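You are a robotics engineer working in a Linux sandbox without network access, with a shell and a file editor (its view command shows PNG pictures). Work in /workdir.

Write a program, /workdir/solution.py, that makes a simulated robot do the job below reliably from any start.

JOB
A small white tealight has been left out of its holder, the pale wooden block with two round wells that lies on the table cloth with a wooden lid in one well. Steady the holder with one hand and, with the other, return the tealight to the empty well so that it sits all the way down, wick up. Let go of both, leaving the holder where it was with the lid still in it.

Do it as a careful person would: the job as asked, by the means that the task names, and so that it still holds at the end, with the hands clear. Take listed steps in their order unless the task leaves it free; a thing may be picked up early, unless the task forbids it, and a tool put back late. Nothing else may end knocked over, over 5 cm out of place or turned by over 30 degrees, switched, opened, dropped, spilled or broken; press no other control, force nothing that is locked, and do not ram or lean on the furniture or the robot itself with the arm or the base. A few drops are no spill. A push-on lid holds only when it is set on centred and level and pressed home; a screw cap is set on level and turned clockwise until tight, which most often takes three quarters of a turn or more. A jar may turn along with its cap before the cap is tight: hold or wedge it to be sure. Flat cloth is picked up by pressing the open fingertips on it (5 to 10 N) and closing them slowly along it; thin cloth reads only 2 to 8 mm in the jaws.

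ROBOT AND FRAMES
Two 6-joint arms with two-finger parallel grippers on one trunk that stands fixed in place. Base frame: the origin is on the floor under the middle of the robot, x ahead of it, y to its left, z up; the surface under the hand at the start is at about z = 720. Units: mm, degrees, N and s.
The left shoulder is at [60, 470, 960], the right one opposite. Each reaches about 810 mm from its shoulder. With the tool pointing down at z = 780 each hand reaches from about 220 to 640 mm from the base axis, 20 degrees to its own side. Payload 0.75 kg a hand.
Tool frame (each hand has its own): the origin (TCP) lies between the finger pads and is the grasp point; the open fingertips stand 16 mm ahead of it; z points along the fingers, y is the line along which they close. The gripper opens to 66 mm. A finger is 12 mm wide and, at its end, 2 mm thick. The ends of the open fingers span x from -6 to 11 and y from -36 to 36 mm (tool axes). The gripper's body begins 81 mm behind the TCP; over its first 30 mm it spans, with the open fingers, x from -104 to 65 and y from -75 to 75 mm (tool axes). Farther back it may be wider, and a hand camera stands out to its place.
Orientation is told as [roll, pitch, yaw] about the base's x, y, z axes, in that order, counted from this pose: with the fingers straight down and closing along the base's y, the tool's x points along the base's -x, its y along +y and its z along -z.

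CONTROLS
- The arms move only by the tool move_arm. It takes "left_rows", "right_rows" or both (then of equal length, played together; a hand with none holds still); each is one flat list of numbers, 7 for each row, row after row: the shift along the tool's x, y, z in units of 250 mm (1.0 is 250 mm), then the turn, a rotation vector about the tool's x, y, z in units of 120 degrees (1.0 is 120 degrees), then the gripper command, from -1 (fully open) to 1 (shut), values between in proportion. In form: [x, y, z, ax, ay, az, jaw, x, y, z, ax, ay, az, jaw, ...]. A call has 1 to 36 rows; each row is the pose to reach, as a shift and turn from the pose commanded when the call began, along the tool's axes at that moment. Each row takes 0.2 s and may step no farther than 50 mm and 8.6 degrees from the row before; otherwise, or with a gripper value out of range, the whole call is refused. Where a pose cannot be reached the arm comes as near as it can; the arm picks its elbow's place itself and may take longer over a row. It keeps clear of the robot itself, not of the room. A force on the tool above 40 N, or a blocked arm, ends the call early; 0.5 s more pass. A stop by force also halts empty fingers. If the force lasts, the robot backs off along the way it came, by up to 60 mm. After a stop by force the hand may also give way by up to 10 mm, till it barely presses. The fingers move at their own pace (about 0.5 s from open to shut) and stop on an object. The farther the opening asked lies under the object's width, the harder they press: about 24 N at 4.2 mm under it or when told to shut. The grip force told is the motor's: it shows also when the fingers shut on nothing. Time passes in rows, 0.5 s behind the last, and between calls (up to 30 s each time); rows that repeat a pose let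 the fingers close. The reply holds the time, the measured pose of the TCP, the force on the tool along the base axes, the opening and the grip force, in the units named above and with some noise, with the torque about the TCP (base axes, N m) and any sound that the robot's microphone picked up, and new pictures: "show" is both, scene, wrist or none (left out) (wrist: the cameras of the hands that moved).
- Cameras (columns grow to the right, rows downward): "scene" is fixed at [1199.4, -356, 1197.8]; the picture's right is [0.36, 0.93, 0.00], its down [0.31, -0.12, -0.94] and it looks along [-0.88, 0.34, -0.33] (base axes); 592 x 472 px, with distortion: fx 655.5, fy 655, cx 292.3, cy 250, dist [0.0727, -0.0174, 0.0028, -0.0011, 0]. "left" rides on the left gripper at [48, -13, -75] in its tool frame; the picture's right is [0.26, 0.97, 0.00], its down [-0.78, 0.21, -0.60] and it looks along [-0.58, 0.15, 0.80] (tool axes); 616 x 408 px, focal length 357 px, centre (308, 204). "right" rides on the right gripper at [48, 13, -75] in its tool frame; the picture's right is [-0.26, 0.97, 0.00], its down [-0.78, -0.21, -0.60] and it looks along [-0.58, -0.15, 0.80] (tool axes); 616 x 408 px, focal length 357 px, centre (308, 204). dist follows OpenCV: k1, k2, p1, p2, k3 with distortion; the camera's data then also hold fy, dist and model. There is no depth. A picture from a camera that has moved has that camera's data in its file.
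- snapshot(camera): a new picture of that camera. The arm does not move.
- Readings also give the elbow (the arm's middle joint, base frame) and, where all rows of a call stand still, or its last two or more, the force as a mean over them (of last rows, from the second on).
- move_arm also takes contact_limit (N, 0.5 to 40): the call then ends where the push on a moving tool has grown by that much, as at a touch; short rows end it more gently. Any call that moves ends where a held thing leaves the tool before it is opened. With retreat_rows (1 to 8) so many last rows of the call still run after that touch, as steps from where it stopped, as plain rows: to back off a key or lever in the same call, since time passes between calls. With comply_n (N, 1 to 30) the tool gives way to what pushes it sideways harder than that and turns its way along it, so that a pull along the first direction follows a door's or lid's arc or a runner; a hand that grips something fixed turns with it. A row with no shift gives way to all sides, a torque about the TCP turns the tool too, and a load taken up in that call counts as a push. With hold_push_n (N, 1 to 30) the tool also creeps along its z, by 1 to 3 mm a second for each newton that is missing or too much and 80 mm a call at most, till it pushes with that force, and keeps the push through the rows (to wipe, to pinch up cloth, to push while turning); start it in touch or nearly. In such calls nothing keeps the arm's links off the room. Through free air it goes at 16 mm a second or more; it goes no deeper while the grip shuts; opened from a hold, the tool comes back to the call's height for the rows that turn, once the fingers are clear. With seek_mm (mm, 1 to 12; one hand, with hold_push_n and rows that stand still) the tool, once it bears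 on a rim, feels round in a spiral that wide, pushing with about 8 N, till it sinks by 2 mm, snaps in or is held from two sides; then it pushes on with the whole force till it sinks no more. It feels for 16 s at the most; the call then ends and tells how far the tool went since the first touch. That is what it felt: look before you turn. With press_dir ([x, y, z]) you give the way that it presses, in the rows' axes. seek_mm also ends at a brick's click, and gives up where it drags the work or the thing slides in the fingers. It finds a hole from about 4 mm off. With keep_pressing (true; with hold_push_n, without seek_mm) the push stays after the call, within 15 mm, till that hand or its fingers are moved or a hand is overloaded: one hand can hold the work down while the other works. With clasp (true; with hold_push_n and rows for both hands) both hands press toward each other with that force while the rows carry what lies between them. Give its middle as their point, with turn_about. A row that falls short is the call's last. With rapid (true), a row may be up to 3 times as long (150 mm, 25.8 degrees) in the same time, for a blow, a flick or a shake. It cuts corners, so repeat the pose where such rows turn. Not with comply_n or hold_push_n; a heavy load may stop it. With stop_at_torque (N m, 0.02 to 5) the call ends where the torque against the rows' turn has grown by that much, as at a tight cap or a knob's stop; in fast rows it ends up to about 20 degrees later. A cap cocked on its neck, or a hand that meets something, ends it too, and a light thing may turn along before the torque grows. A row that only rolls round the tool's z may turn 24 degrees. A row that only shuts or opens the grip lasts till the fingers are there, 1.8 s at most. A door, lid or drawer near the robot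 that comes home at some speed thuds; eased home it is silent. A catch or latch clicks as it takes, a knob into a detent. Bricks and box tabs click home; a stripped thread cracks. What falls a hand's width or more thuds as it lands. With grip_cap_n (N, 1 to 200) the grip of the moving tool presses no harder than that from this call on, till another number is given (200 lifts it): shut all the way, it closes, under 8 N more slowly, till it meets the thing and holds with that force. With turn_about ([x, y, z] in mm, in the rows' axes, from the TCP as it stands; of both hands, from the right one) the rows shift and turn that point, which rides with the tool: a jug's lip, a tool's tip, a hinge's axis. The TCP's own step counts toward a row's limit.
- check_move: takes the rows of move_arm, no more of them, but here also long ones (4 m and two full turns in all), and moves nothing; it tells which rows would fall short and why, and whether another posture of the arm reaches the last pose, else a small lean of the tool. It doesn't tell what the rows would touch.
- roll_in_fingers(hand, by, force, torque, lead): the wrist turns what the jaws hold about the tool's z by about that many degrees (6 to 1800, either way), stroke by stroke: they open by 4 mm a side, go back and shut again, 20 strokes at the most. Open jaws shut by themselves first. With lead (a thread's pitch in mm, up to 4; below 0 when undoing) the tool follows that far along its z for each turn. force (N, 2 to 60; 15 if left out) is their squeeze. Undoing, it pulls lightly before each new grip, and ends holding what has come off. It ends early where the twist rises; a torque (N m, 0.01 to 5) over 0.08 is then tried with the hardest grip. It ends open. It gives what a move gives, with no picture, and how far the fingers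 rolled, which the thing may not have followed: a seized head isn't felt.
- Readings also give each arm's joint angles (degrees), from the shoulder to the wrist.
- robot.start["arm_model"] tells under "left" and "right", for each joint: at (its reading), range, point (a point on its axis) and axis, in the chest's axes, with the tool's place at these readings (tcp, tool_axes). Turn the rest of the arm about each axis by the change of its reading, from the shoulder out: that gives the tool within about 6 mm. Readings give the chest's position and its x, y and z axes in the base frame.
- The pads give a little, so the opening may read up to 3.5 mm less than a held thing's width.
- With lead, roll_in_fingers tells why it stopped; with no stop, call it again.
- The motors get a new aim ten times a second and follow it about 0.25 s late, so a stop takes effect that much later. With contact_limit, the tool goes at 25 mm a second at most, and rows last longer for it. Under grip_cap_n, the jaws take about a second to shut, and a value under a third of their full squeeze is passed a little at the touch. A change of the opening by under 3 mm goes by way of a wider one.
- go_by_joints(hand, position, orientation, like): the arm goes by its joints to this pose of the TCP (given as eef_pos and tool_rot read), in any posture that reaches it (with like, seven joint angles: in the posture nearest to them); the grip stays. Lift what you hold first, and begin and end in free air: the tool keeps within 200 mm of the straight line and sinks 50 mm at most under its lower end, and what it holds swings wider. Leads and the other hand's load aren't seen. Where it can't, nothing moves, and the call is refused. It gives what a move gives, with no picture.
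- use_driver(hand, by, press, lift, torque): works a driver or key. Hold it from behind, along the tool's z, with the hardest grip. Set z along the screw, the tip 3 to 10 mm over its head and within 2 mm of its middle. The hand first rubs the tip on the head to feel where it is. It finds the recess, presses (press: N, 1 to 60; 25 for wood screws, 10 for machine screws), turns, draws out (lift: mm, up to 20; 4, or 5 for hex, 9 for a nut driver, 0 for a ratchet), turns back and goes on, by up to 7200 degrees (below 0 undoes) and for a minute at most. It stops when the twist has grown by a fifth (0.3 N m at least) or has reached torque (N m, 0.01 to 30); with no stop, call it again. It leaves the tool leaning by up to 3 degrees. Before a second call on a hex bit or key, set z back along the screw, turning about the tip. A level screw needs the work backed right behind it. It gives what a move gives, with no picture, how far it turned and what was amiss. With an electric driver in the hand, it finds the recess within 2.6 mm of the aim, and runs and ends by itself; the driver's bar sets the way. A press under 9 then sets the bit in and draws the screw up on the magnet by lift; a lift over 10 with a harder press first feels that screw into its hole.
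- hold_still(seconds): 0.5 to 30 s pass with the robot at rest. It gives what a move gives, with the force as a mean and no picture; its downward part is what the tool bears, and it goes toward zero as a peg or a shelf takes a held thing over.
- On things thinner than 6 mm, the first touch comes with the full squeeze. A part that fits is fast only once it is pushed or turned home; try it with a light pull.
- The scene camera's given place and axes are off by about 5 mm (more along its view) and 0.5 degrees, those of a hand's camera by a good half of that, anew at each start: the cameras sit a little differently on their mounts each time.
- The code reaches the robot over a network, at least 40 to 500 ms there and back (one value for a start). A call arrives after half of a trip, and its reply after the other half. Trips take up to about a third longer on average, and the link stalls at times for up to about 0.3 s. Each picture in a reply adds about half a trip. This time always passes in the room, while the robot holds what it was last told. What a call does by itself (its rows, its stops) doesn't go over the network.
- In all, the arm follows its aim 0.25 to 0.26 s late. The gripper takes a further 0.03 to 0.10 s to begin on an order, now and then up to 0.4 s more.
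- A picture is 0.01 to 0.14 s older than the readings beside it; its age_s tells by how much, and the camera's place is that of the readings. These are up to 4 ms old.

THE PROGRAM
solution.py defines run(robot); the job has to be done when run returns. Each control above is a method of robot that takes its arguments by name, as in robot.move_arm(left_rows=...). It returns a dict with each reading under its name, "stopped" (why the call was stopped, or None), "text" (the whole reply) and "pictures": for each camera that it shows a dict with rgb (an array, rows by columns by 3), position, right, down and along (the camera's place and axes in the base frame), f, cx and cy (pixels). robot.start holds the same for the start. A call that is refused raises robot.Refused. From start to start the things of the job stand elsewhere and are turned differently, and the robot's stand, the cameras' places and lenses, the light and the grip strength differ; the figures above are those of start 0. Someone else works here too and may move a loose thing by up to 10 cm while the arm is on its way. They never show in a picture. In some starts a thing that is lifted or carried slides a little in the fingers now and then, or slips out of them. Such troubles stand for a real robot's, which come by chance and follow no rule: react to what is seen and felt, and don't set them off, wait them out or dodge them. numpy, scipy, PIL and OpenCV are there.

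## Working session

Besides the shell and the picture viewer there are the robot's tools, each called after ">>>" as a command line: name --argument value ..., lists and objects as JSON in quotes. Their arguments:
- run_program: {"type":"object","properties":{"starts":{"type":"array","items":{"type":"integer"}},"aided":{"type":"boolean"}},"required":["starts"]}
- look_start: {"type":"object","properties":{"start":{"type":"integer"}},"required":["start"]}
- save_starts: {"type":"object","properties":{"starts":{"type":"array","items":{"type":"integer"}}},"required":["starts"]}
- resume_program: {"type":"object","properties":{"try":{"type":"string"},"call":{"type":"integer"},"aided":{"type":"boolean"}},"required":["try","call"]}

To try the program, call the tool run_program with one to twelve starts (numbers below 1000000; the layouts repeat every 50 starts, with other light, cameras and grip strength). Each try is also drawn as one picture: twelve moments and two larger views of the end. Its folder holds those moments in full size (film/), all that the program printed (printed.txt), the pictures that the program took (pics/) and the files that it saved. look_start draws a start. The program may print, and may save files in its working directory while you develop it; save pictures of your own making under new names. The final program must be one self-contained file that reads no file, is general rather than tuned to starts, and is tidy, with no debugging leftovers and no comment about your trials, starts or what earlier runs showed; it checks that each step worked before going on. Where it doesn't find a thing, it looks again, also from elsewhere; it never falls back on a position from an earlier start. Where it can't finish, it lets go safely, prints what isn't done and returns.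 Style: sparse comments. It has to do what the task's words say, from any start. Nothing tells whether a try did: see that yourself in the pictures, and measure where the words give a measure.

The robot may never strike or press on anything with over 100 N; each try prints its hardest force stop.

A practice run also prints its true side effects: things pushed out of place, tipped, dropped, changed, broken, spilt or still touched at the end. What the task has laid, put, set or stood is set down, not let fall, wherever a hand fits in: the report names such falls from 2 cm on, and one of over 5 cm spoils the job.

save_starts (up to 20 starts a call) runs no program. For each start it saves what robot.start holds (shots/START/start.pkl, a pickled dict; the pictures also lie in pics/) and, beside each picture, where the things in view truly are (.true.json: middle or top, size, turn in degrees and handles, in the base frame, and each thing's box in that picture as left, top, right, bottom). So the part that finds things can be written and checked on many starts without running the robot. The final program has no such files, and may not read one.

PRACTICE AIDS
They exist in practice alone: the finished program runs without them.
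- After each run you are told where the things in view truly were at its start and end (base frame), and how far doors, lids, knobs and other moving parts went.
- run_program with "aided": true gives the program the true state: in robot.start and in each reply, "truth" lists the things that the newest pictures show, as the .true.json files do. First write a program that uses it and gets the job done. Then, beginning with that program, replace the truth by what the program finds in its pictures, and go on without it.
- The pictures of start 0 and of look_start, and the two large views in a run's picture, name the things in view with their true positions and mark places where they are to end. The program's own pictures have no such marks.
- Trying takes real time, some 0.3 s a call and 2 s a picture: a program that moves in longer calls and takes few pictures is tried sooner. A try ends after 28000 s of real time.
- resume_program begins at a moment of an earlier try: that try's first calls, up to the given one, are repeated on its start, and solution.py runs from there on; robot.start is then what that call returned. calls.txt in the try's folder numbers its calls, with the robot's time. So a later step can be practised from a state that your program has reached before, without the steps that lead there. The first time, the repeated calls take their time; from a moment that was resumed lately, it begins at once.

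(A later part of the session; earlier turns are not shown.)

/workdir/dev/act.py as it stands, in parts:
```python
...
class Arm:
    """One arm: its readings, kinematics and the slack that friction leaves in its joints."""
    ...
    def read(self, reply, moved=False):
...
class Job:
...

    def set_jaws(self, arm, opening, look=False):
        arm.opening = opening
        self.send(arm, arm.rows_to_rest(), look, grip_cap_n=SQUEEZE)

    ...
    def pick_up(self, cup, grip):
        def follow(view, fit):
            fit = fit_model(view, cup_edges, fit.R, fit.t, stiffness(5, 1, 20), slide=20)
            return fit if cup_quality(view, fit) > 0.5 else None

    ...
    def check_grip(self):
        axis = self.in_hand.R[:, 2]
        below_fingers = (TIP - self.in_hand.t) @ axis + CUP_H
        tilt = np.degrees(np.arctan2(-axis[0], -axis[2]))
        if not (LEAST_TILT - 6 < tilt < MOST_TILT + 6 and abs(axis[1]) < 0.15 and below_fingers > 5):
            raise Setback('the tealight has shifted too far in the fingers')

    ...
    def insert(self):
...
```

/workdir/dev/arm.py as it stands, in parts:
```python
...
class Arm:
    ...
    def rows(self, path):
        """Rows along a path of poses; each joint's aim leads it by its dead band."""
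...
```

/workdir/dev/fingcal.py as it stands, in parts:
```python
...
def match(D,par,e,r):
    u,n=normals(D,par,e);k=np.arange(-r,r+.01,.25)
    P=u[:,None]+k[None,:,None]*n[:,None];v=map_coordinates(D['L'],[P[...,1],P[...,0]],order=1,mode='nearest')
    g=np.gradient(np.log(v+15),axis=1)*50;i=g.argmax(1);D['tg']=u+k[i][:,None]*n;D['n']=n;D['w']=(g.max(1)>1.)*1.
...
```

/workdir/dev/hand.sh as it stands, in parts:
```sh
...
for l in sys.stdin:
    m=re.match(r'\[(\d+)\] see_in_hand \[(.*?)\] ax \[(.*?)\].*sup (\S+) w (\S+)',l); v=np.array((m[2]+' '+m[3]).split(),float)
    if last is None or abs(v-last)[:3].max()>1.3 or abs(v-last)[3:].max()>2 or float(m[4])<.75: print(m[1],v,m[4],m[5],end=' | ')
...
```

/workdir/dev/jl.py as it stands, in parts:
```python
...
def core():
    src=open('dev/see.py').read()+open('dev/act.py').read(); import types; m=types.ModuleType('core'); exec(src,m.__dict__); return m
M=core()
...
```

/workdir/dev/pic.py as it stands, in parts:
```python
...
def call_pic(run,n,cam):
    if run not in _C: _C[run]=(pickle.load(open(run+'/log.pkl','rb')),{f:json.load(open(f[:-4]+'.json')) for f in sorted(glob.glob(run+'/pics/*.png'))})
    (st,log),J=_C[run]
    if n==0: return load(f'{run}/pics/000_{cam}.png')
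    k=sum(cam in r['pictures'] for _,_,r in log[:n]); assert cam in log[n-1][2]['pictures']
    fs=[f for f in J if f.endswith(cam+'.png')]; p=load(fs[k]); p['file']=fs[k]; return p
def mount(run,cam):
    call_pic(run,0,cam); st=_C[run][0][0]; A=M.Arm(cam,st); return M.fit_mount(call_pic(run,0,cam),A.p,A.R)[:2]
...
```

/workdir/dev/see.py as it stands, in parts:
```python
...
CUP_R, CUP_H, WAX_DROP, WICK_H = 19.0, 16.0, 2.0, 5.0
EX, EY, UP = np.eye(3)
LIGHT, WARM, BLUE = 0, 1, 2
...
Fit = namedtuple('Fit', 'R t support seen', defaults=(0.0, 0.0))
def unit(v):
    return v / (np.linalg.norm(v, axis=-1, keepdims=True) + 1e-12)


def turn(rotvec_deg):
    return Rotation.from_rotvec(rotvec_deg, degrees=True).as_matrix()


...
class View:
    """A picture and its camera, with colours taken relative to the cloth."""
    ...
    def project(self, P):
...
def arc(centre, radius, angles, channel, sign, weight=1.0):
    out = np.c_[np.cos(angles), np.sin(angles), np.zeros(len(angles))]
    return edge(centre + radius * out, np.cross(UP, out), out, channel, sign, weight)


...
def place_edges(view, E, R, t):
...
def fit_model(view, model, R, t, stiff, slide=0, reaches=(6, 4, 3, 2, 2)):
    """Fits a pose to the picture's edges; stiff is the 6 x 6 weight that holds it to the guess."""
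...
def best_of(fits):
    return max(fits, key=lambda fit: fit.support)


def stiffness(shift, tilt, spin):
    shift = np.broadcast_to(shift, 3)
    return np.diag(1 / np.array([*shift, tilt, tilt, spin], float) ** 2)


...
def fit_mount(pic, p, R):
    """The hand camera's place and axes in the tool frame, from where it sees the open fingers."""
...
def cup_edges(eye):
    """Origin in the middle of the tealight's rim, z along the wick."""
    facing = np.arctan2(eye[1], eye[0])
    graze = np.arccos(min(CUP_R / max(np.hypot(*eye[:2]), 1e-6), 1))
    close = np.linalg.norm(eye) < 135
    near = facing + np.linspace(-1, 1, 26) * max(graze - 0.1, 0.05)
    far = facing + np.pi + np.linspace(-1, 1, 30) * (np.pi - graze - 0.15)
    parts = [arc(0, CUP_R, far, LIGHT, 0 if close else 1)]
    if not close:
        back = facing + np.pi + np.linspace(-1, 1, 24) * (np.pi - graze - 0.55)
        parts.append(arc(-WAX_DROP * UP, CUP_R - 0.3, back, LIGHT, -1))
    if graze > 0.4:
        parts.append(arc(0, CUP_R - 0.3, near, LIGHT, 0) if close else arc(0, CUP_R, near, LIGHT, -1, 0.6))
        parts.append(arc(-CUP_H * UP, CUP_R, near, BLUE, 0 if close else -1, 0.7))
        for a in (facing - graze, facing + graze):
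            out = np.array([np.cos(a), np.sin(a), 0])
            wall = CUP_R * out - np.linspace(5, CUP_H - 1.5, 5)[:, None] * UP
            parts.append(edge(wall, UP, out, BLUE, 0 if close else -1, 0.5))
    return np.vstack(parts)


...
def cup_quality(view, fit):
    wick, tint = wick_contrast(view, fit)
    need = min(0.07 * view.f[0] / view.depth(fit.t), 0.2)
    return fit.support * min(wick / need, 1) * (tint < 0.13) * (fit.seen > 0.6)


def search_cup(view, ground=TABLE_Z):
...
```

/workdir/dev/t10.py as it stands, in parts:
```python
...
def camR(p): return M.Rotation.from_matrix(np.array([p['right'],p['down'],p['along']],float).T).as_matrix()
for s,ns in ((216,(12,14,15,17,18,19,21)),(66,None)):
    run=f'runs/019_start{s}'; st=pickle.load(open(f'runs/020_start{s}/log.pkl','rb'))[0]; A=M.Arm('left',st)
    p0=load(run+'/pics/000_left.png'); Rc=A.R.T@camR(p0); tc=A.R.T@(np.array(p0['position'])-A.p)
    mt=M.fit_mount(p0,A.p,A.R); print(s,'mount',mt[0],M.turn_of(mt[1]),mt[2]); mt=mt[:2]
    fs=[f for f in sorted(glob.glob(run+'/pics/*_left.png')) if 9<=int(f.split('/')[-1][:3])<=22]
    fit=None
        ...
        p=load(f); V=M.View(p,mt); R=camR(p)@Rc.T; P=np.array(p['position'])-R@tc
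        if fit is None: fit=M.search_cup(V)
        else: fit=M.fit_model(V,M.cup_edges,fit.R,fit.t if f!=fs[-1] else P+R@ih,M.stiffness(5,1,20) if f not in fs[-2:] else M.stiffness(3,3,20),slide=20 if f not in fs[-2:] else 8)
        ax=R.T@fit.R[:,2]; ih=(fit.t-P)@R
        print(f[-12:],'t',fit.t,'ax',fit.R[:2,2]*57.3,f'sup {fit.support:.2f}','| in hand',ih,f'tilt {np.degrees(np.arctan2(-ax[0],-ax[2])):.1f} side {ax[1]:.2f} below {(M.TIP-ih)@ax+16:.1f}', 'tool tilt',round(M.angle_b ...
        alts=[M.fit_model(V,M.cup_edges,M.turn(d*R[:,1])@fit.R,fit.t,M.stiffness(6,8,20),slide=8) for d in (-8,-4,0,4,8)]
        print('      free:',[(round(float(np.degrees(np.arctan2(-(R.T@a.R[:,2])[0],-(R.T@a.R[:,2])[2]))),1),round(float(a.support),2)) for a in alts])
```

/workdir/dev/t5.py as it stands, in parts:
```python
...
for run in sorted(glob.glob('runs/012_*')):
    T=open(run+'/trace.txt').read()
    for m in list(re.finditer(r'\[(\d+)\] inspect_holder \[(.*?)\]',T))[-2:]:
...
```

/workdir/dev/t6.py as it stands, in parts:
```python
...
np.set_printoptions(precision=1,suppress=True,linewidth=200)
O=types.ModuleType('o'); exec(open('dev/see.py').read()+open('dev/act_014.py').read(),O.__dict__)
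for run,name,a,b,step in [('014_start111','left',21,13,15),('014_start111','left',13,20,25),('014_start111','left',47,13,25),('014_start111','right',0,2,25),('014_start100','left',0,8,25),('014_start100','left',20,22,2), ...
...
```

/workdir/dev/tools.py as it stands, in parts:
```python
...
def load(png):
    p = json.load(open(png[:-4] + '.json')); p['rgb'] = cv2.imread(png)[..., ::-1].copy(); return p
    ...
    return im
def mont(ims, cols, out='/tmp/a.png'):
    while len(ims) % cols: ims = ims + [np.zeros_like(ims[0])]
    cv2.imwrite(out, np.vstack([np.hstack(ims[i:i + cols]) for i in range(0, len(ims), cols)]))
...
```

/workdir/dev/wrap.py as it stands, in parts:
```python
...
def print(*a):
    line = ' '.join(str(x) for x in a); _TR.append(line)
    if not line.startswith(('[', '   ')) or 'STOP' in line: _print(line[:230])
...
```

```bash
cd /workdir && python3 - <<'EOF'
s=open('dev/t10.py').read()
s=s.replace("if fit is None: fit=M.search_cup(V)","if fit is None:\n            fit=M.search_cup(V)\n            if fit is None: continue")
s=s.replace("round(float(a.support),2)) for a in alts])","round(float(a.support),2),round(float((P+R@M.TIP-a.t)@a.R[:,2]+16),1)) for a in alts])")
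s=s.replace("alts=[M.fit_model(V,M.cup_edges,M.turn(d*R[:,1])@fit.R,fit.t,M.stiffness(6,8,20),slide=8) for d in (-8,-4,0,4,8)]","alts=[M.fit_model(V,M.cup_edges,M.turn(d*R[:,1])@fit.R,fit.t,M.stiffness(6,6,20),slide=36) for d in (0,-12,12,-5,5)]")
open('dev/t10.py','w').write(s)
EOF
python3 dev/t10.py
```

```text
216 mount [ 1.5 -1.8  0.9] [-0.   0.1 -0.2] 0.9722222222222222
012_left.png t [357.2   3.  729. ] ax [3.  0.3] sup 0.90 | in hand [ -8.1  22.7 100.1] tilt 32.4 side 0.05 below 76.7 tool tilt 31.2
      free: [(32.5, 0.91, 76.6), (32.2, 0.9, 77.0), (32.8, 0.9, 76.1), (32.3, 0.91, 76.8), (32.6, 0.9, 76.4)]
014_left.png t [357.8   0.5 731.6] ax [3.3 0.7] sup 0.92 | in hand [-6.5 -0.  61.8] tilt 31.1 side 0.00 below 47.3 tool tilt 29.9
      free: [(31.1, 0.92, 47.3), (30.9, 0.91, 47.5), (34.1, 0.66, 46.7), (31.0, 0.91, 47.4), (31.2, 0.93, 47.2)]
015_left.png t [360.2  -2.7 729.2] ax [ 4.7 -0. ] sup 0.76 | in hand [-1.  -1.2 37.2] tilt 32.2 side 0.01 below 28.7 tool tilt 29.5
      free: [(32.4, 0.74, 28.5), (26.0, 0.46, 32.3), (32.4, 0.75, 28.5), (32.3, 0.75, 28.5), (32.4, 0.74, 28.5)]
017_left.png t [359.3  -3.3 730.8] ax [ 4.7 -0.9] sup 0.67 | in hand [ 1.9 -1.3 16.4] tilt 31.6 side -0.02 below 12.7 tool tilt 28.2
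      free: [(31.6, 0.66, 12.7), (29.2, 0.83, 9.8), (35.5, 0.49, 9.9), (29.2, 0.84, 9.8), (31.7, 0.67, 12.7)]
018_left.png t [359.6  -2.8 731.1] ax [ 5.1 -0.9] sup 0.67 | in hand [1.4 0.5 9.2] tilt 31.4 side 0.00 below 6.3 tool tilt 27.7
      free: [(31.4, 0.67, 6.3), (28.6, 0.81, 3.7), (37.2, 0.42, 3.5), (28.7, 0.8, 3.7), (31.5, 0.67, 6.3)]
019_left.png t [359.3  -2.5 731. ] ax [ 4.6 -1.2] sup 0.79 | in hand [1.6 0.7 9.3] tilt 31.2 side -0.00 below 6.6 tool tilt 27.5
      free: [(31.2, 0.79, 6.5), (28.6, 0.9, 3.8), (41.9, 0.41, 10.6), (28.6, 0.9, 3.8), (31.2, 0.79, 6.5)]
021_left.png t [359.   -1.6 779. ] ax [ 5.  -1.1] sup 0.73 | in hand [1.7 0.7 9.2] tilt 31.2 side 0.00 below 6.4 tool tilt 27.5
      free: [(31.3, 0.71, 6.4), (28.6, 0.77, 3.7), (42.0, 0.28, -4.2), (28.7, 0.77, 3.7), (31.3, 0.71, 6.4)]
66 mount [-4.5  0.6  1.8] [ 0.2  0.1 -0.1] 1.0
014_left.png t [357.    4.2 728.2] ax [ 2.4 -0.4] sup 0.88 | in hand [-31.6  19.4 162.6] tilt 32.4 side 0.03 below 117.5 tool tilt 30.9
      free: [(32.5, 0.87, 117.3), (32.0, 0.87, 118.5), (32.8, 0.88, 116.3), (32.3, 0.87, 117.8), (32.6, 0.87, 116.9)]
015_left.png t [357.4  -0.  732.7] ax [2.8 0.4] sup 0.90 | in hand [-9.2 -1.2 61.9] tilt 30.3 side 0.01 below 46.6 tool tilt 29.0
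      free: [(30.1, 0.92, 46.8), (30.0, 0.92, 46.9), (30.2, 0.92, 46.7), (30.0, 0.92, 46.9), (30.1, 0.92, 46.8)]
017_left.png t [360.3  -3.1 729.3] ax [4.  0.2] sup 0.59 | in hand [ 0.2  0.8 37.4] tilt 32.1 side 0.02 below 29.6 tool tilt 29.9
      free: [(32.4, 0.62, 29.1), (24.8, 0.53, 33.3), (33.8, 0.63, 28.0), (32.4, 0.62, 29.2), (32.5, 0.66, 29.0)]
018_left.png t [359.8  -3.1 731. ] ax [ 4.4 -0.7] sup 0.68 | in hand [ 1.  -0.9 15.5] tilt 31.8 side -0.00 below 11.4 tool tilt 28.7
      free: [(32.0, 0.68, 11.3), (29.5, 0.77, 8.5), (36.5, 0.46, 8.5), (29.5, 0.77, 8.5), (31.8, 0.53, 12.1)]
020_left.png t [359.1  -3.3 731.6] ax [ 4.7 -0.5] sup 0.67 | in hand [ 3.4 -1.1 10.2] tilt 31.0 side 0.00 below 8.2 tool tilt 27.9
      free: [(31.8, 0.68, 7.8), (28.6, 0.74, 5.3), (33.2, 0.57, 7.0), (28.7, 0.77, 5.3), (31.9, 0.67, 7.8)]
021_left.png t [359.9  -2.9 731.4] ax [ 4.5 -0.8] sup 0.77 | in hand [ 3.4  0.8 10. ] tilt 31.1 side -0.00 below 8.1 tool tilt 27.8
      free: [(31.1, 0.77, 8.1), (28.6, 0.84, 5.0), (41.1, 0.36, 12.1), (28.6, 0.84, 5.0), (31.1, 0.77, 8.1)]
022_left.png t [360.2  -0.6 779.3] ax [ 5.1 -1.1] sup 0.65 | in hand [3.5 0.9 9.9] tilt 31.2 side 0.00 below 8.0 tool tilt 27.4
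      free: [(31.3, 0.65, 8.0), (28.6, 0.78, 4.9), (31.4, 0.64, 8.0), (28.6, 0.78, 4.9), (31.3, 0.65, 8.0)]
```

```bash
cd /workdir && cat > dev/t11.py <<'EOF'
exec(open('dev/t10.py').read().split('for s,ns')[0])
ims=[]
for s,upto in ((216,'019'),(66,'021')):
    run=f'runs/019_start{s}'; st=pickle.load(open(f'runs/020_start{s}/log.pkl','rb'))[0]; A=M.Arm('left',st)
    p0=load(run+'/pics/000_left.png'); Rc=A.R.T@camR(p0); mt=M.fit_mount(p0,A.p,A.R)[:2]
    fs=[f for f in sorted(glob.glob(run+'/pics/*_left.png')) if 12<=int(f.split('/')[-1][:3])<=int(upto)]; fit=None
    for f in fs:
        p=load(f); V=M.View(p,mt); R=camR(p)@Rc.T
        fit=M.search_cup(V) if fit is None else M.fit_model(V,M.cup_edges,fit.R,fit.t,M.stiffness(5,1,20),slide=20)
    alt=M.fit_model(V,M.cup_edges,M.turn(-12*R[:,1])@fit.R,fit.t,M.stiffness(6,6,20),slide=36)
    for F in (None,fit,alt):
        c=V.project(fit.t-8*fit.R[:,2]).astype(int); z=3; x0,y0=c[0]-100,c[1]-90
        im=cv2.resize(np.ascontiguousarray(p['rgb'][y0:y0+190,x0:x0+200,::-1]),None,fx=z,fy=z,interpolation=cv2.INTER_CUBIC); im=cv2.convertScaleAbs(im,alpha=1.4)
        if F:
            E=M.cup_edges(F.R.T@(V.C-F.t)); P,uv,nn=M.place_edges(V,E,F.R,F.t)
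            for u in uv: cv2.circle(im,tuple(np.round((u-[x0,y0]+.5)*z*8-4).astype(int)),10,(0,255,0),-1,cv2.LINE_AA,3)
            cv2.putText(im,f'{F.support:.2f} {F.t}',(4,14),0,.5,(255,0,255),1)
        ims.append(im)
cv2.imwrite('/tmp/a.png',np.vstack([np.hstack(ims[:3]),np.hstack(ims[3:])]))
EOF
python3 dev/t11.py
```

```text
(no output)
```

View /tmp/a.png

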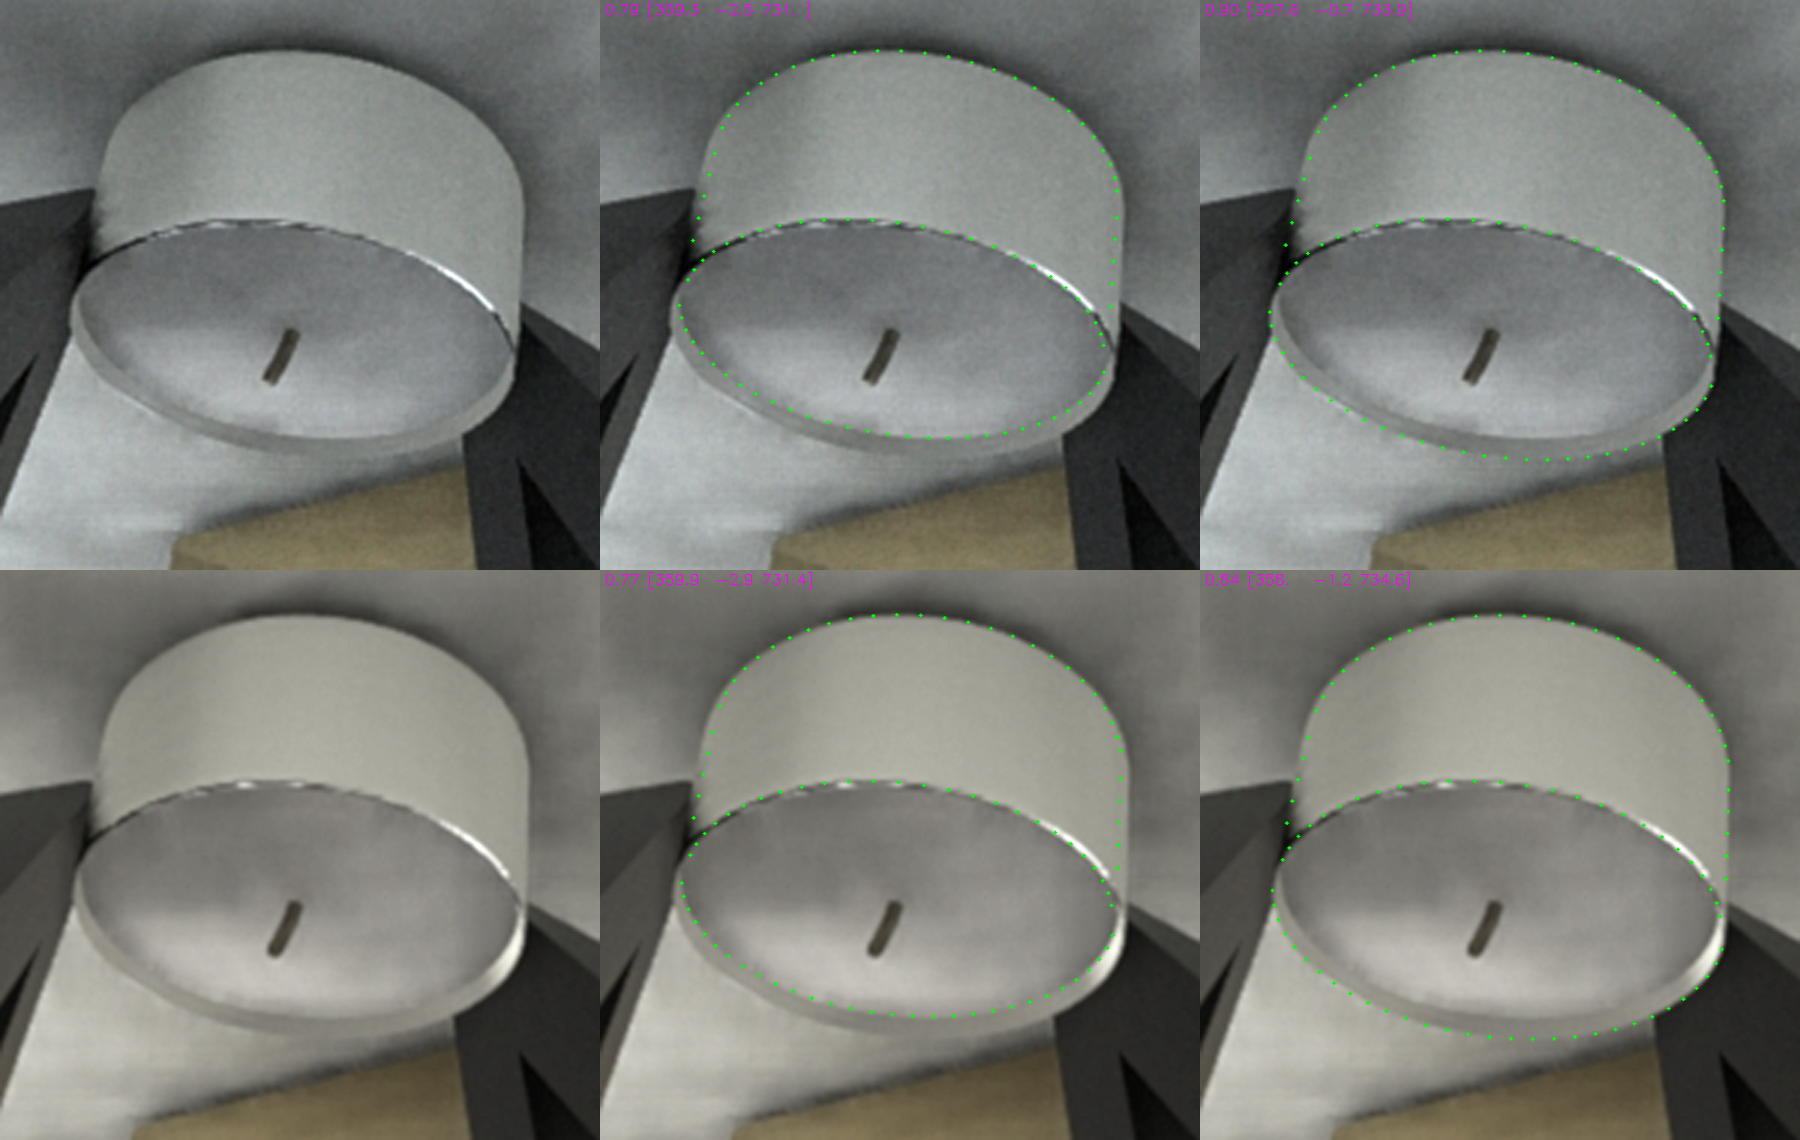

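```bash
cd /workdir && cat > dev/t12.py <<'EOF'
# builds a set of approach / in-hand picture sequences from logged runs
import sys,re; sys.path.insert(0,'dev')
from pic import *
out=[]
for run in sorted(glob.glob('runs/01[24578]_start*')+glob.glob('runs/020_start*')):
    try: L=open(run+'/trace.txt').read().split('\n'); st,log=pickle.load(open(run+'/log.pkl','rb'))
    except Exception: continue
    for i,l in enumerate(L):
        m=re.match(r'\[(\d+)\] set_jaws (\w+) 0 -> (\S+)',l)
        if not m or abs(float(m[3])-36.6)>2: continue
        n,cam=int(m[1]),m[2]
        s=[re.match(r'\[(\d+)\] sight_cup \[(.*?)\] ax \[(.*?)\]',x) for x in L[:i]]; s=[x for x in s if x]
        if not s: continue
        s=s[-1]; n0=int(s[1])
        ns=[k for k in range(n0,n+1) if cam in log[k-1][2]['pictures']]
        hand=[]
        for x in L[i+1:]:
            if 'set_jaws '+cam in x: break
            h=re.match(r'\[(\d+)\] see_in_hand',x)
            if h and int(h[1])>n: hand.append(int(h[1]))
        try:
            A=M.Arm(cam,st); seq=[]
            for k in ns+hand:
                A.read(log[k-1][2]); seq.append((k,call_pic(run,k,cam)['file'],A.p.copy(),A.R.copy()))
            out.append(dict(run=run,cam=cam,mount=mount(run,cam),t=np.array(s[2].split(),float),ax=np.array(s[3].split(),float)/57.3,grip=len(ns)-1,seq=seq))
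        except Exception as e: print(run,repr(e))
pickle.dump(out,open('dev/seqs.pkl','wb')); print(len(out),sum(len(o['seq']) for o in out))
EOF
time python3 dev/t12.py; nproc
```

```text
106 1636
2
real	0m26.983s
user	0m24.928s
sys	0m1.037s
```

```bash
cd /workdir && cat > dev/t13.py <<'EOF'
import sys; sys.path.insert(0,'dev')
from pic import *
from multiprocessing import Pool
np.set_printoptions(precision=1,suppress=True,linewidth=220)
S=pickle.load(open('dev/seqs.pkl','rb')); UP=M.UP
def with_wax(sign,w):
    def model(eye):
        E=M.cup_edges(eye)
        if np.linalg.norm(eye)>=135: return E
        facing=np.arctan2(eye[1],eye[0]); graze=np.arccos(min(19/max(np.hypot(*eye[:2]),1e-6),1))
        back=facing+np.pi+np.linspace(-1,1,24)*(np.pi-graze-0.55)
        return np.vstack([E,M.arc(-M.WAX_DROP*UP,18.7,back,M.LIGHT,sign,w)])
    return model
def plain(model): return lambda V,f: M.fit_model(V,model,f.R,f.t,M.stiffness(5,1,20),slide=20)
def second(model):
    def go(V,f):
        a=M.fit_model(V,model,f.R,f.t,M.stiffness(5,1,20),slide=20)
        way=M.unit(V.C-a.t); hinge=M.unit(np.cross(a.R[:,2],way))
        b=M.fit_model(V,model,M.turn(2.5*hinge)@a.R,a.t+3*way+1.2*a.R[:,2],M.stiffness(5,1,20),reaches=(3,2,2))
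        return M.best_of([a,b])
    return go
VAR={'now':plain(M.cup_edges),'second':second(M.cup_edges),'wax0':plain(with_wax(0,1)),'wax-':plain(with_wax(-1,1)),'wax0+2':second(with_wax(0,1)),'wax-+2':second(with_wax(-1,1))}
def work(o):
    cv2.setNumThreads(1)
    ax=np.r_[o['ax'],1]; R0=M.Rotation.align_vectors([ax],[UP])[0].as_matrix()
    Vs=[M.View(load(f),o['mount']) for k,f,p,R in o['seq'][1:o['grip']+1]]; res={}
    for name,fn in VAR.items():
        f=M.Fit(R0,o['t']); rows=[]
        for V in Vs:
            f=fn(V,f); way=M.unit((f.t-V.C)*[1,1,0]); rows.append([*f.t,f.R[:,2]@way*57.3,f.support])
        res[name]=np.array(rows)
    return res
if __name__=='__main__':
    with Pool(2) as P: Rs=P.map(work,S)
    pickle.dump(Rs,open('/tmp/Rs.pkl','wb'))
    for name in VAR:
        d=np.array([[r[name][-2,2]-r[name][0,2],r[name][-2,3]-r[name][0,3],r[name][1:-1,4].mean(),r[name][1:-1,4].min()] for r in Rs if len(r[name])>3])
        print(name,'dz mean/sd %.2f %.2f'%(d[:,0].mean(),d[:,0].std()),'dtilt %.2f %.2f'%(d[:,1].mean(),d[:,1].std()),'sup %.2f min %.2f'%(d[:,2].mean(),d[:,3].min()),'n dtilt>1.2:',(d[:,1]>1.2).sum(),'<-1.5:',(d[:,1]<-1.5).sum())
    for o,r in zip(S,Rs):
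        z=np.array([r[n][:,2] for n in VAR])
        if np.ptp(z,axis=0).max()>1.3:
            print(o['run'],o['cam'],o['seq'][0][0])
            for n in VAR: print('   %-7s'%n,r[n][:,2],r[n][:,3],(r[n][:,4]*100).astype(int))
EOF
time python3 dev/t13.py > /tmp/t13.txt; head -120 /tmp/t13.txt; grep -c runs/ /tmp/t13.txt
```

```text
now dz mean/sd 0.19 1.07 dtilt -0.03 0.71 sup 0.83 min 0.00 n dtilt>1.2: 5 <-1.5: 0
second dz mean/sd 0.37 0.90 dtilt -0.03 0.82 sup 0.84 min 0.00 n dtilt>1.2: 4 <-1.5: 0
wax0 dz mean/sd 0.28 0.96 dtilt -0.02 0.52 sup 0.81 min 0.00 n dtilt>1.2: 1 <-1.5: 0
wax- dz mean/sd 0.29 0.98 dtilt -0.07 0.52 sup 0.82 min 0.00 n dtilt>1.2: 1 <-1.5: 0
wax0+2 dz mean/sd 0.71 4.22 dtilt -0.01 1.49 sup 0.81 min 0.00 n dtilt>1.2: 4 <-1.5: 1
wax-+2 dz mean/sd 0.33 0.99 dtilt 0.01 0.66 sup 0.83 min 0.00 n dtilt>1.2: 3 <-1.5: 0
runs/012_start16 left 11
   now     [732.5 729.7 731.2 731.6 732. ] [1.9 3.5 4.  4.2 4.2] [93 70 71 76 80]
   second  [732.3 733.4 734.4 734.5 735. ] [1.4 1.4 1.6 1.6 1.5] [93 84 78 91 92]
   wax0    [732.5 733.4 734.4 734.5 734.9] [1.9 1.8 1.8 1.8 1.7] [93 85 79 89 86]
   wax-    [732.5 733.4 734.4 734.5 734.9] [1.9 1.7 1.7 1.8 1.7] [93 85 79 87 83]
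   wax0+2  [732.3 733.3 734.4 734.5 734.9] [1.4 1.7 1.8 1.8 1.7] [93 83 79 89 86]
   wax-+2  [732.3 733.4 734.4 734.5 734.9] [1.4 1.7 1.7 1.8 1.7] [93 85 79 87 83]
runs/014_start100 left 10
   now     [741.  740.4 740.7 740.4 740.3 735.8 735.8 735.8 735.8 735.8 735.8] [-1.4 -1.8 -2.5 -2.3 -2.4 -2.4  2.8  2.8  2.8  2.7  2.7] [94 85 91 88 91 12  0  0  0  0  0]
   second  [741.  740.1 740.6 740.4 740.3 738.6 738.6 738.6 738.6 738.6 738.6] [-1.4 -2.7 -2.9 -2.4 -2.4 -4.9  4.7  4.7  4.8  4.6  4.6] [94 87 92 90 91 13  0  0  0  0  0]
   wax0    [741.  740.3 740.7 740.4 740.2 737.2 737.2 737.2 737.2 737.2 737.2] [-1.4 -1.7 -2.4 -2.2 -2.3 -2.3  2.7  2.7  2.7  2.7  2.7] [94 87 86 86 83  7  0  0  0  0  0]
   wax-    [741.  740.3 740.7 740.4 740.2 737.3 737.3 737.3 737.3 737.3 737.3] [-1.4 -1.7 -2.5 -2.2 -2.3 -2.3  2.7  2.7  2.7  2.6  2.6] [94 89 88 88 83 11  0  0  0  0  0]
   wax0+2  [741.  740.3 740.7 740.4 740.2 737.2 737.2 737.2 737.2 737.2 737.2] [-1.4 -1.7 -2.4 -2.2 -2.3 -2.3  2.7  2.7  2.7  2.7  2.7] [94 87 86 86 83  7  0  0  0  0  0]
   wax-+2  [741.  740.1 740.6 740.4 740.2 737.3 737.3 737.3 737.3 737.3 737.3] [-1.4 -2.5 -2.7 -2.3 -2.3 -2.3  2.7  2.7  2.7  2.6  2.6] [94 90 89 88 83 11  0  0  0  0  0]
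runs/014_start111 left 99
   now     [739.8 736.  735.9 736.6 736.8 736.6 736.9 737.3] [-1.6 -0.4 -0.5  0.   0.3  0.3  0.4  0.5] [90 73 75 72 69 66 75 76]
   second  [739.8 739.4 735.8 739.7 739.7 739.6 739.6 740. ] [-1.6 -2.3 -0.8 -2.4 -2.4 -2.3 -2.3 -2.2] [90 76 74 74 80 79 80 83]
   wax0    [739.8 739.6 739.6 739.6 739.5 739.5 739.6 740. ] [-1.6 -1.7 -2.  -2.  -2.  -2.  -1.9 -2. ] [90 79 80 76 82 77 87 80]
   wax-    [739.8 739.7 739.6 739.6 739.5 739.5 739.5 739.9] [-1.6 -1.7 -1.9 -2.1 -2.1 -2.1 -2.  -2. ] [90 82 76 78 81 77 82 79]
   wax0+2  [739.8 739.6 739.6 739.6 739.5 739.5 739.6 740. ] [-1.6 -1.7 -2.  -2.  -2.  -2.  -1.9 -2. ] [90 79 80 76 82 77 87 80]
   wax-+2  [739.8 739.7 739.6 739.6 739.5 739.5 739.5 739.9] [-1.6 -1.7 -1.9 -2.1 -2.1 -2.1 -2.  -2. ] [90 82 76 78 81 77 82 79]
runs/014_start111 left 186
   now     [739.9 736.  736.3 736.4 736.9 736.9] [-1.6 -0.5 -0.   0.2  0.4  0.3] [93 71 71 68 70 74]
   second  [739.9 739.5 739.6 739.5 739.8 739.7] [-1.6 -2.4 -2.3 -2.3 -2.2 -2.3] [93 75 78 83 80 90]
   wax0    [739.9 739.6 739.4 739.3 739.7 739.6] [-1.6 -1.8 -2.1 -2.  -1.9 -2.1] [93 78 79 83 81 88]
   wax-    [739.9 739.7 739.4 739.3 739.7 739.6] [-1.6 -1.8 -2.1 -2.  -1.9 -2.1] [93 80 81 83 80 83]
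   wax0+2  [739.9 739.6 739.4 739.3 739.7 739.6] [-1.6 -1.8 -2.1 -2.  -1.9 -2.1] [93 78 79 83 81 88]
   wax-+2  [739.9 739.7 739.4 739.3 739.7 739.6] [-1.6 -1.8 -2.1 -2.  -1.9 -2.1] [93 80 81 83 80 83]
runs/014_start111 left 605
   now     [740.1 739.7 739.5 739.9 740.4 742.8 744.3 744.3 744.3 744.3 744.3 744.3 744.3 744.3 744.3 744.3 744.3 744.3 744.3 744.3 744.3 744.3 744.3 744.3 744.3 744.3 744.3 744.3 744.3 744.3 744.3] [-1.4 -1.4 -1.9 -2.1 -2.  -2.  -2.  -1.9 -1.8 -1.8 -1.7 -1.6 -1.6 -1.4 -1.3 -1.3 -1.2 -1.2 -1.2 -1.2 -1.2 -1.1 -1.2 -1.3 -1.3 -1.2 -1.3 -1.2 -1.7 -0.9 -0.8] [91 79 72 77 80 20 13 25  0  0  0  0  0  0  0  0  0  0  0  0  0  0  0  0  0  0  0  0  0  0  0]
   second  [740.1 739.7 739.5 739.9 740.4 742.8 744.1 744.  744.  744.  744.  744.  744.  744.  744.  744.  744.  744.  744.  744.  744.  744.  744.  744.  744.  744.  744.  744.  744.  744.  744. ] [-1.4 -1.4 -2.9 -2.2 -2.  -2.  -2.  -1.9 -1.8 -1.8 -1.7 -1.7 -1.6 -1.5 -1.3 -1.3 -1.3 -1.3 -1.2 -1.2 -1.2 -1.2 -1.3 -1.3 -1.3 -1.3 -1.3 -1.3 -1.7 -0.9 -0.8] [91 79 72 78 80 20 13 26  0  0  0  0  0  0  0  0  0  0  0  0  0  0  0  0  0  0  0  0  0  0  0]
   wax0    [740.1 739.6 739.4 739.8 740.3 744.  744.5 744.9 744.9 744.9 744.9 744.9 744.9 744.9 744.9 744.9 744.9 744.9 744.9 744.9 744.9 744.9 744.9 744.9 744.9 744.9 744.9 744.9 744.9 744.9 744.9] [-1.4 -1.4 -1.8 -1.8 -1.6 -1.7 -1.7 -1.6 -1.6 -1.6 -1.5 -1.5 -1.4 -1.3 -1.2 -1.2 -1.2 -1.2 -1.1 -1.2 -1.2 -1.1 -1.2 -1.2 -1.2 -1.2 -1.2 -1.2 -1.5 -1.  -0.9] [91 81 76 79 78 13 10  9  0  0  0  0  0  0  0  0  0  0  0  0  0  0  0  0  0  0  0  0  0  0  0]
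   wax-    [740.1 739.6 739.4 739.8 740.3 743.  743.4 745.3 745.3 745.3 745.3 745.3 745.3 745.3 745.3 745.3 745.3 745.3 745.3 745.3 745.3 745.3 745.3 745.3 745.3 745.3 745.3 745.3 745.3 745.3 745.3] [-1.4 -1.4 -1.8 -1.8 -1.6 -1.6 -1.7 -1.6 -1.5 -1.5 -1.4 -1.4 -1.4 -1.3 -1.2 -1.2 -1.1 -1.1 -1.1 -1.1 -1.1 -1.1 -1.1 -1.2 -1.1 -1.1 -1.2 -1.1 -1.5 -0.9 -0.8] [91 80 80 78 79 18 14 13  0  0  0  0  0  0  0  0  0  0  0  0  0  0  0  0  0  0  0  0  0  0  0]
   wax0+2  [740.1 739.6 739.4 739.8 740.3 744.  744.5 747.8 750.  752.1 754.  755.2 761.3 766.6 766.6 768.6 771.  771.9 774.3 774.  771.9 769.4 770.9 770.3 770.9 769.1 767.3 773.1 777.3 783.1 784.7] [ -1.4  -1.4  -1.8  -1.8  -1.6  -1.7  -1.7  -4.1  -4.1  -4.1  -4.1  -4.1  -6.6  -9.1  -9.   -9.   -9.   -9.1  -9.2  -9.1  -9.   -8.9  -9.   -9.1 -11.3 -11.2 -11.1 -13.4 -13.7 -15.2 -17.7] [91 81 76 79 78 13 10 11 16 10  9 11  8 11  0 19 20 14 15 15 21 18 10 13 19 16 25 13 16 19 25]
   wax-+2  [740.1 739.6 739.4 739.8 740.3 743.  743.4 745.3 745.3 745.3 745.3 745.3 745.3 745.3 745.3 745.3 745.3 745.3 745.3 745.3 745.3 745.3 745.3 745.3 745.3 745.3 745.3 745.3 745.3 745.3 745.3] [-1.4 -1.4 -1.8 -1.8 -1.6 -1.6 -1.7 -1.6 -1.5 -1.5 -1.4 -1.4 -1.4 -1.3 -1.2 -1.2 -1.1 -1.1 -1.1 -1.1 -1.1 -1.1 -1.1 -1.2 -1.1 -1.1 -1.2 -1.1 -1.5 -0.9 -0.8] [91 80 80 78 79 18 14 13  0  0  0  0  0  0  0  0  0  0  0  0  0  0  0  0  0  0  0  0  0  0  0]
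runs/017_start153 left 35
   now     [736.6 736.5 736.7 736.9] [-0.8 -0.7 -1.  -1.6] [82 89 95 98]
   second  [736.6 736.5 736.7 736.9] [-0.8 -0.7 -1.  -1.6] [82 89 95 98]
   wax0    [736.5 736.5 736.7 736.8] [-0.6 -0.7 -1.  -1.5] [78 71 79 83]
   wax-    [736.5 736.5 736.7 736.9] [-0.6 -0.6 -1.  -1.6] [82 70 68 69]
   wax0+2  [736.5 736.5 736.7 736.8] [-0.6 -0.7 -1.  -1.5] [78 71 79 83]
   wax-+2  [736.5 736.5 736.7 739.5] [-0.6 -0.6 -1.  -4. ] [82 70 68 73]
runs/020_start66 left 9
   now     [732.4 729.4 731.3 731.3 731.1] [1.5 2.7 3.8 4.1 3.9] [88 68 69 71 74]
   second  [732.1 733.2 734.5 734.3 734.2] [0.8 0.6 1.3 1.4 1.4] [89 76 81 80 86]
   wax0    [732.4 733.1 734.3 734.2 734.2] [1.5 0.9 1.6 1.8 1.7] [88 80 80 80 82]
   wax-    [732.4 733.2 734.4 734.2 734.2] [1.5 0.9 1.5 1.7 1.6] [88 81 80 78 78]
   wax0+2  [732.1 733.1 734.3 734.2 734.2] [0.8 0.8 1.6 1.8 1.7] [89 80 80 80 82]
   wax-+2  [732.1 733.2 734.4 734.2 734.2] [0.8 0.9 1.5 1.7 1.6] [89 81 80 78 78]
7
real	0m46.836s
user	1m28.494s
sys	0m1.931s
```

```bash
cd /workdir && cat > dev/t14.py <<'EOF'
exec(open('dev/t13.py').read().split('def plain')[0])
VAR={'now':M.cup_edges,'wax1':with_wax(0,1),'wax.6':with_wax(0,.6),'wax-':with_wax(-1,1)}
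def work(o):
    cv2.setNumThreads(1)
    ax=np.r_[o['ax'],1]; R0=M.Rotation.align_vectors([ax],[UP])[0].as_matrix(); g=o['grip']
    if g>9: return None
    Vs=[M.View(load(f),o['mount']) for k,f,p,R in o['seq'][1:g+14]]; res={}
    for name,model in VAR.items():
        f=M.Fit(R0,o['t']); rows=[]; app=[]
        for V in Vs[:g-1]: f=M.fit_model(V,model,f.R,f.t,M.stiffness(5,1,20),slide=20); app.append([f.t[2],M.cup_quality(V,f)])
        _,_,p,R=o['seq'][g]; ih=M.Fit(R.T@f.R,(f.t-p)@R)
        for V,(k,_,p,Ra) in zip(Vs[g-1:],o['seq'][g:]):
            R,t=Ra@ih.R,p+Ra@ih.t
            cup=M.fit_model(V,model,R,t,M.stiffness(3,3,20),slide=8)
            if cup.support<.8:
                b=M.best_of(M.fit_model(V,model,M.turn(q*Ra[:,1])@R,t,M.stiffness(6,6,20),slide=36) for q in (0,-12,12))
                cup=b if b.support>cup.support+.1 else cup
            ih=M.Fit(Ra.T@cup.R,(cup.t-p)@Ra); a=ih.R[:,2]
            rows.append([*(ih.t-16*a),np.degrees(np.arctan2(-a[0],-a[2])),a[1]*57.3,cup.support,(M.TIP-ih.t)@a+16])
        res[name]=np.array(rows),np.array(app)
    return res
if __name__=='__main__':
    with Pool(2) as P: Rs=P.map(work,S)
    ok=[(o,r) for o,r in zip(S,Rs) if r]
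    np.set_printoptions(precision=2)
    for n in VAR:
        d=np.vstack([abs(np.diff(r[n][0][:,:5],axis=0)) for o,r in ok]); s=np.concatenate([r[n][0][:,5] for o,r in ok]); q=np.concatenate([r[n][1][:,1] for o,r in ok]); b=np.array([r[n][0][0,6] for o,r in ok])
        print(n,'step median',np.median(d,0),'p90',np.percentile(d,90,axis=0),'jumps',(d[:,:3].max(1)>2).sum(),'| sup',np.percentile(s,[0,1,5,50]),'| quality',np.percentile(q,[0,1,5,50]),'| below',np.percentile(b,[0,5,50,100]))
    np.set_printoptions(precision=1)
    for o,r in ok:
        if abs(r['now'][0][:,:3]-r['wax1'][0][:,:3]).max()>1.5:
            print(o['run'],o['cam'],o['seq'][0][0])
            for n in ('now','wax1'): print('  %-5s'%n,r[n][0][:,6],r[n][0][:,3],(r[n][0][:,5]*100).astype(int))
EOF
time python3 dev/t14.py
```

```text
now step median [0.16 0.16 0.21 0.07 0.12] p90 [0.53 0.4  0.75 0.37 0.39] jumps 20 | sup [0.58 0.66 0.7  0.9 ] | quality [0.58 0.65 0.71 0.86] | below [5.42 6.14 7.5  9.77]
wax1 step median [0.16 0.17 0.2  0.07 0.1 ] p90 [0.52 0.4  0.71 0.37 0.4 ] jumps 19 | sup [0.55 0.6  0.67 0.81] | quality [0.51 0.6  0.72 0.85] | below [2.79 6.15 7.52 9.81]
wax.6 step median [0.17 0.17 0.21 0.07 0.1 ] p90 [0.53 0.4  0.75 0.35 0.43] jumps 18 | sup [0.58 0.63 0.68 0.84] | quality [0.54 0.62 0.74 0.85] | below [2.74 6.16 7.5  9.8 ]
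wax- step median [0.17 0.17 0.21 0.07 0.11] p90 [0.52 0.4  0.78 0.36 0.39] jumps 19 | sup [0.44 0.56 0.63 0.8 ] | quality [0.48 0.56 0.73 0.85] | below [2.79 6.18 7.5  9.8 ]
runs/012_start16 left 11
  now   [5.4 6.1 6.1 5.8 5.5 5.9 6.1 5.9 5.9 5.8 5.7 6.1 5.5 5.5] [30.8 28.3 28.3 28.2 28.2 28.2 28.2 28.1 28.2 28.2 28.2 28.2 28.5 28.7] [80 88 96 95 95 97 97 98 94 93 94 97 75 76]
  wax1  [2.8 6.1 6.  5.8 5.5 5.9 6.1 5.9 5.9 5.8 5.7 6.1 5.5 5.5] [28.3 28.4 28.3 28.2 28.2 28.3 28.2 28.2 28.3 28.2 28.2 28.2 28.6 28.8] [88 83 86 86 84 88 87 88 87 83 84 84 73 73]
runs/012_start7 left 26
  now   [ 8.6  8.6 12.7 12.7 12.9 12.9 12.6 12.6 12.4] [30.1 30.1 30.  29.9 29.8 29.8 29.9 29.9 30.2] [95 91 87 90 92 93 94 74 72]
  wax1  [ 8.6  8.6 10.  12.7 12.9 12.9 12.6 12.6 12.4] [30.2 30.1 27.7 29.9 29.9 29.9 29.9 30.  30.2] [76 74 68 74 77 80 80 69 66]
runs/014_start111 left 99
  now   [6.  6.3 3.6] [33.3 33.4 30.5] [75 74 86]
  wax1  [3.4 3.6 3.6] [30.9 31.  30.7] [82 82 82]
real	1m54.414s
user	3m6.126s
sys	0m3.939s
```

```bash
cd /workdir && sed -i "s/^VAR=.*/VAR={'now':plain(M.cup_edges),'wax.6':plain(with_wax(0,.6)),'wax1':plain(with_wax(0,1))}/" dev/t13.py && python3 dev/t13.py | cut -c1-150 | grep -vE "744\.|745\." ; sed -i "s/^VAR=.*/VAR={'now':M.cup_edges,'wax1':with_wax(0,.6)}/" dev/t14.py && python3 dev/t14.py
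```

```text
now dz mean/sd 0.19 1.07 dtilt -0.03 0.71 sup 0.83 min 0.00 n dtilt>1.2: 5 <-1.5: 0
wax.6 dz mean/sd 0.29 0.96 dtilt -0.06 0.53 sup 0.82 min 0.00 n dtilt>1.2: 1 <-1.5: 0
wax1 dz mean/sd 0.28 0.96 dtilt -0.02 0.52 sup 0.81 min 0.00 n dtilt>1.2: 1 <-1.5: 0
runs/012_start16 left 11
   now     [732.5 729.7 731.2 731.6 732. ] [1.9 3.5 4.  4.2 4.2] [93 70 71 76 80]
   wax.6   [732.5 733.4 734.4 734.5 735. ] [1.9 1.8 1.8 1.7 1.6] [93 85 78 90 88]
   wax1    [732.5 733.4 734.4 734.5 734.9] [1.9 1.8 1.8 1.8 1.7] [93 85 79 89 86]
runs/014_start100 left 10
   now     [741.  740.4 740.7 740.4 740.3 735.8 735.8 735.8 735.8 735.8 735.8] [-1.4 -1.8 -2.5 -2.3 -2.4 -2.4  2.8  2.8  2.8  2.7  2.7] [94 85 91 88 9
   wax.6   [741.  740.3 740.7 740.4 740.3 737.4 737.4 737.4 737.4 737.4 737.4] [-1.4 -1.7 -2.5 -2.3 -2.3 -2.3  2.7  2.7  2.7  2.7  2.7] [94 87 88 87 8
   wax1    [741.  740.3 740.7 740.4 740.2 737.2 737.2 737.2 737.2 737.2 737.2] [-1.4 -1.7 -2.4 -2.2 -2.3 -2.3  2.7  2.7  2.7  2.7  2.7] [94 87 86 86 8
runs/014_start111 left 99
   now     [739.8 736.  735.9 736.6 736.8 736.6 736.9 737.3] [-1.6 -0.4 -0.5  0.   0.3  0.3  0.4  0.5] [90 73 75 72 69 66 75 76]
   wax.6   [739.8 739.7 739.6 739.6 739.6 739.5 739.6 740. ] [-1.6 -1.7 -1.9 -2.1 -2.1 -2.1 -2.  -2.1] [90 80 76 76 82 78 85 79]
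   wax1    [739.8 739.6 739.6 739.6 739.5 739.5 739.6 740. ] [-1.6 -1.7 -2.  -2.  -2.  -2.  -1.9 -2. ] [90 79 80 76 82 77 87 80]
runs/014_start111 left 186
   now     [739.9 736.  736.3 736.4 736.9 736.9] [-1.6 -0.5 -0.   0.2  0.4  0.3] [93 71 71 68 70 74]
   wax.6   [739.9 739.6 739.4 739.4 739.7 739.7] [-1.6 -1.8 -2.1 -2.1 -2.  -2.2] [93 80 78 83 81 87]
   wax1    [739.9 739.6 739.4 739.3 739.7 739.6] [-1.6 -1.8 -2.1 -2.  -1.9 -2.1] [93 78 79 83 81 88]
runs/020_start66 left 9
   now     [732.4 729.4 731.3 731.3 731.1] [1.5 2.7 3.8 4.1 3.9] [88 68 69 71 74]
   wax.6   [732.4 733.1 734.4 734.3 734.2] [1.5 0.9 1.4 1.6 1.6] [88 80 82 81 83]
   wax1    [732.4 733.1 734.3 734.2 734.2] [1.5 0.9 1.6 1.8 1.7] [88 80 80 80 82]
now step median [0.16 0.16 0.21 0.07 0.12] p90 [0.53 0.4  0.75 0.37 0.39] jumps 20 | sup [0.58 0.66 0.7  0.9 ] | quality [0.58 0.65 0.71 0.86] | below [5.42 6.14 7.5  9.77]
wax1 step median [0.17 0.17 0.21 0.07 0.1 ] p90 [0.53 0.4  0.75 0.35 0.43] jumps 18 | sup [0.58 0.63 0.68 0.84] | quality [0.54 0.62 0.74 0.85] | below [2.74 6.16 7.5  9.8 ]
runs/012_start16 left 11
  now   [5.4 6.1 6.1 5.8 5.5 5.9 6.1 5.9 5.9 5.8 5.7 6.1 5.5 5.5] [30.8 28.3 28.3 28.2 28.2 28.2 28.2 28.1 28.2 28.2 28.2 28.2 28.5 28.7] [80 88 96 95 95 97 97 98 94 93 94 97 75 76]
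  wax1  [2.7 6.1 6.  5.7 5.5 5.9 6.1 5.9 5.9 5.8 5.7 6.1 5.5 5.5] [28.3 28.4 28.3 28.2 28.2 28.2 28.2 28.2 28.2 28.2 28.2 28.2 28.5 28.7] [88 85 89 88 87 91 90 90 89 84 87 88 74 74]
runs/014_start111 left 99
  now   [6.  6.3 3.6] [33.3 33.4 30.5] [75 74 86]
  wax1  [3.3 3.6 3.6] [30.8 31.  30.6] [82 83 83]
```

```bash
cd /workdir && python3 - <<'EOF'
s=open('dev/see.py').read()
a="""    parts = [arc(0, CUP_R, far, LIGHT, 0 if close else 1)]
    if not close:
        back = facing + np.pi + np.linspace(-1, 1, 24) * (np.pi - graze - 0.55)
        parts.append(arc(-WAX_DROP * UP, CUP_R - 0.3, back, LIGHT, -1))
"""
b="""    wax = partial(arc, -WAX_DROP * UP, CUP_R - 0.3, facing + np.pi + np.linspace(-1, 1, 24) * (np.pi - graze - 0.55))
    parts = [arc(0, CUP_R, far, LIGHT, 0 if close else 1), wax(LIGHT, 0, 0.6) if close else wax(LIGHT, -1)]
"""
b="""    back = facing + np.pi + np.linspace(-1, 1, 24) * (np.pi - graze - 0.55)
    parts = [arc(0, CUP_R, far, LIGHT, 0 if close else 1),
             arc(-WAX_DROP * UP, CUP_R - 0.3, back, LIGHT, 0 if close else -1, 0.6 if close else 1)]
"""
assert s.count(a)==1; open('dev/see.py','w').write(s.replace(a,b))
s=open('dev/act.py').read()
for a,b in (("the tealight has shifted too far in the fingers","the tealight sits badly in the fingers"),("return fit if cup_quality(view, fit) > 0.5 else None","return fit if cup_quality(view, fit) > 0.45 else None")):
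    assert s.count(a)==1; s=s.replace(a,b)
open('dev/act.py','w').write(s)
EOF
cat dev/see.py dev/act.py dev/wrap.py > solution.py
```

```text
(no output)
```

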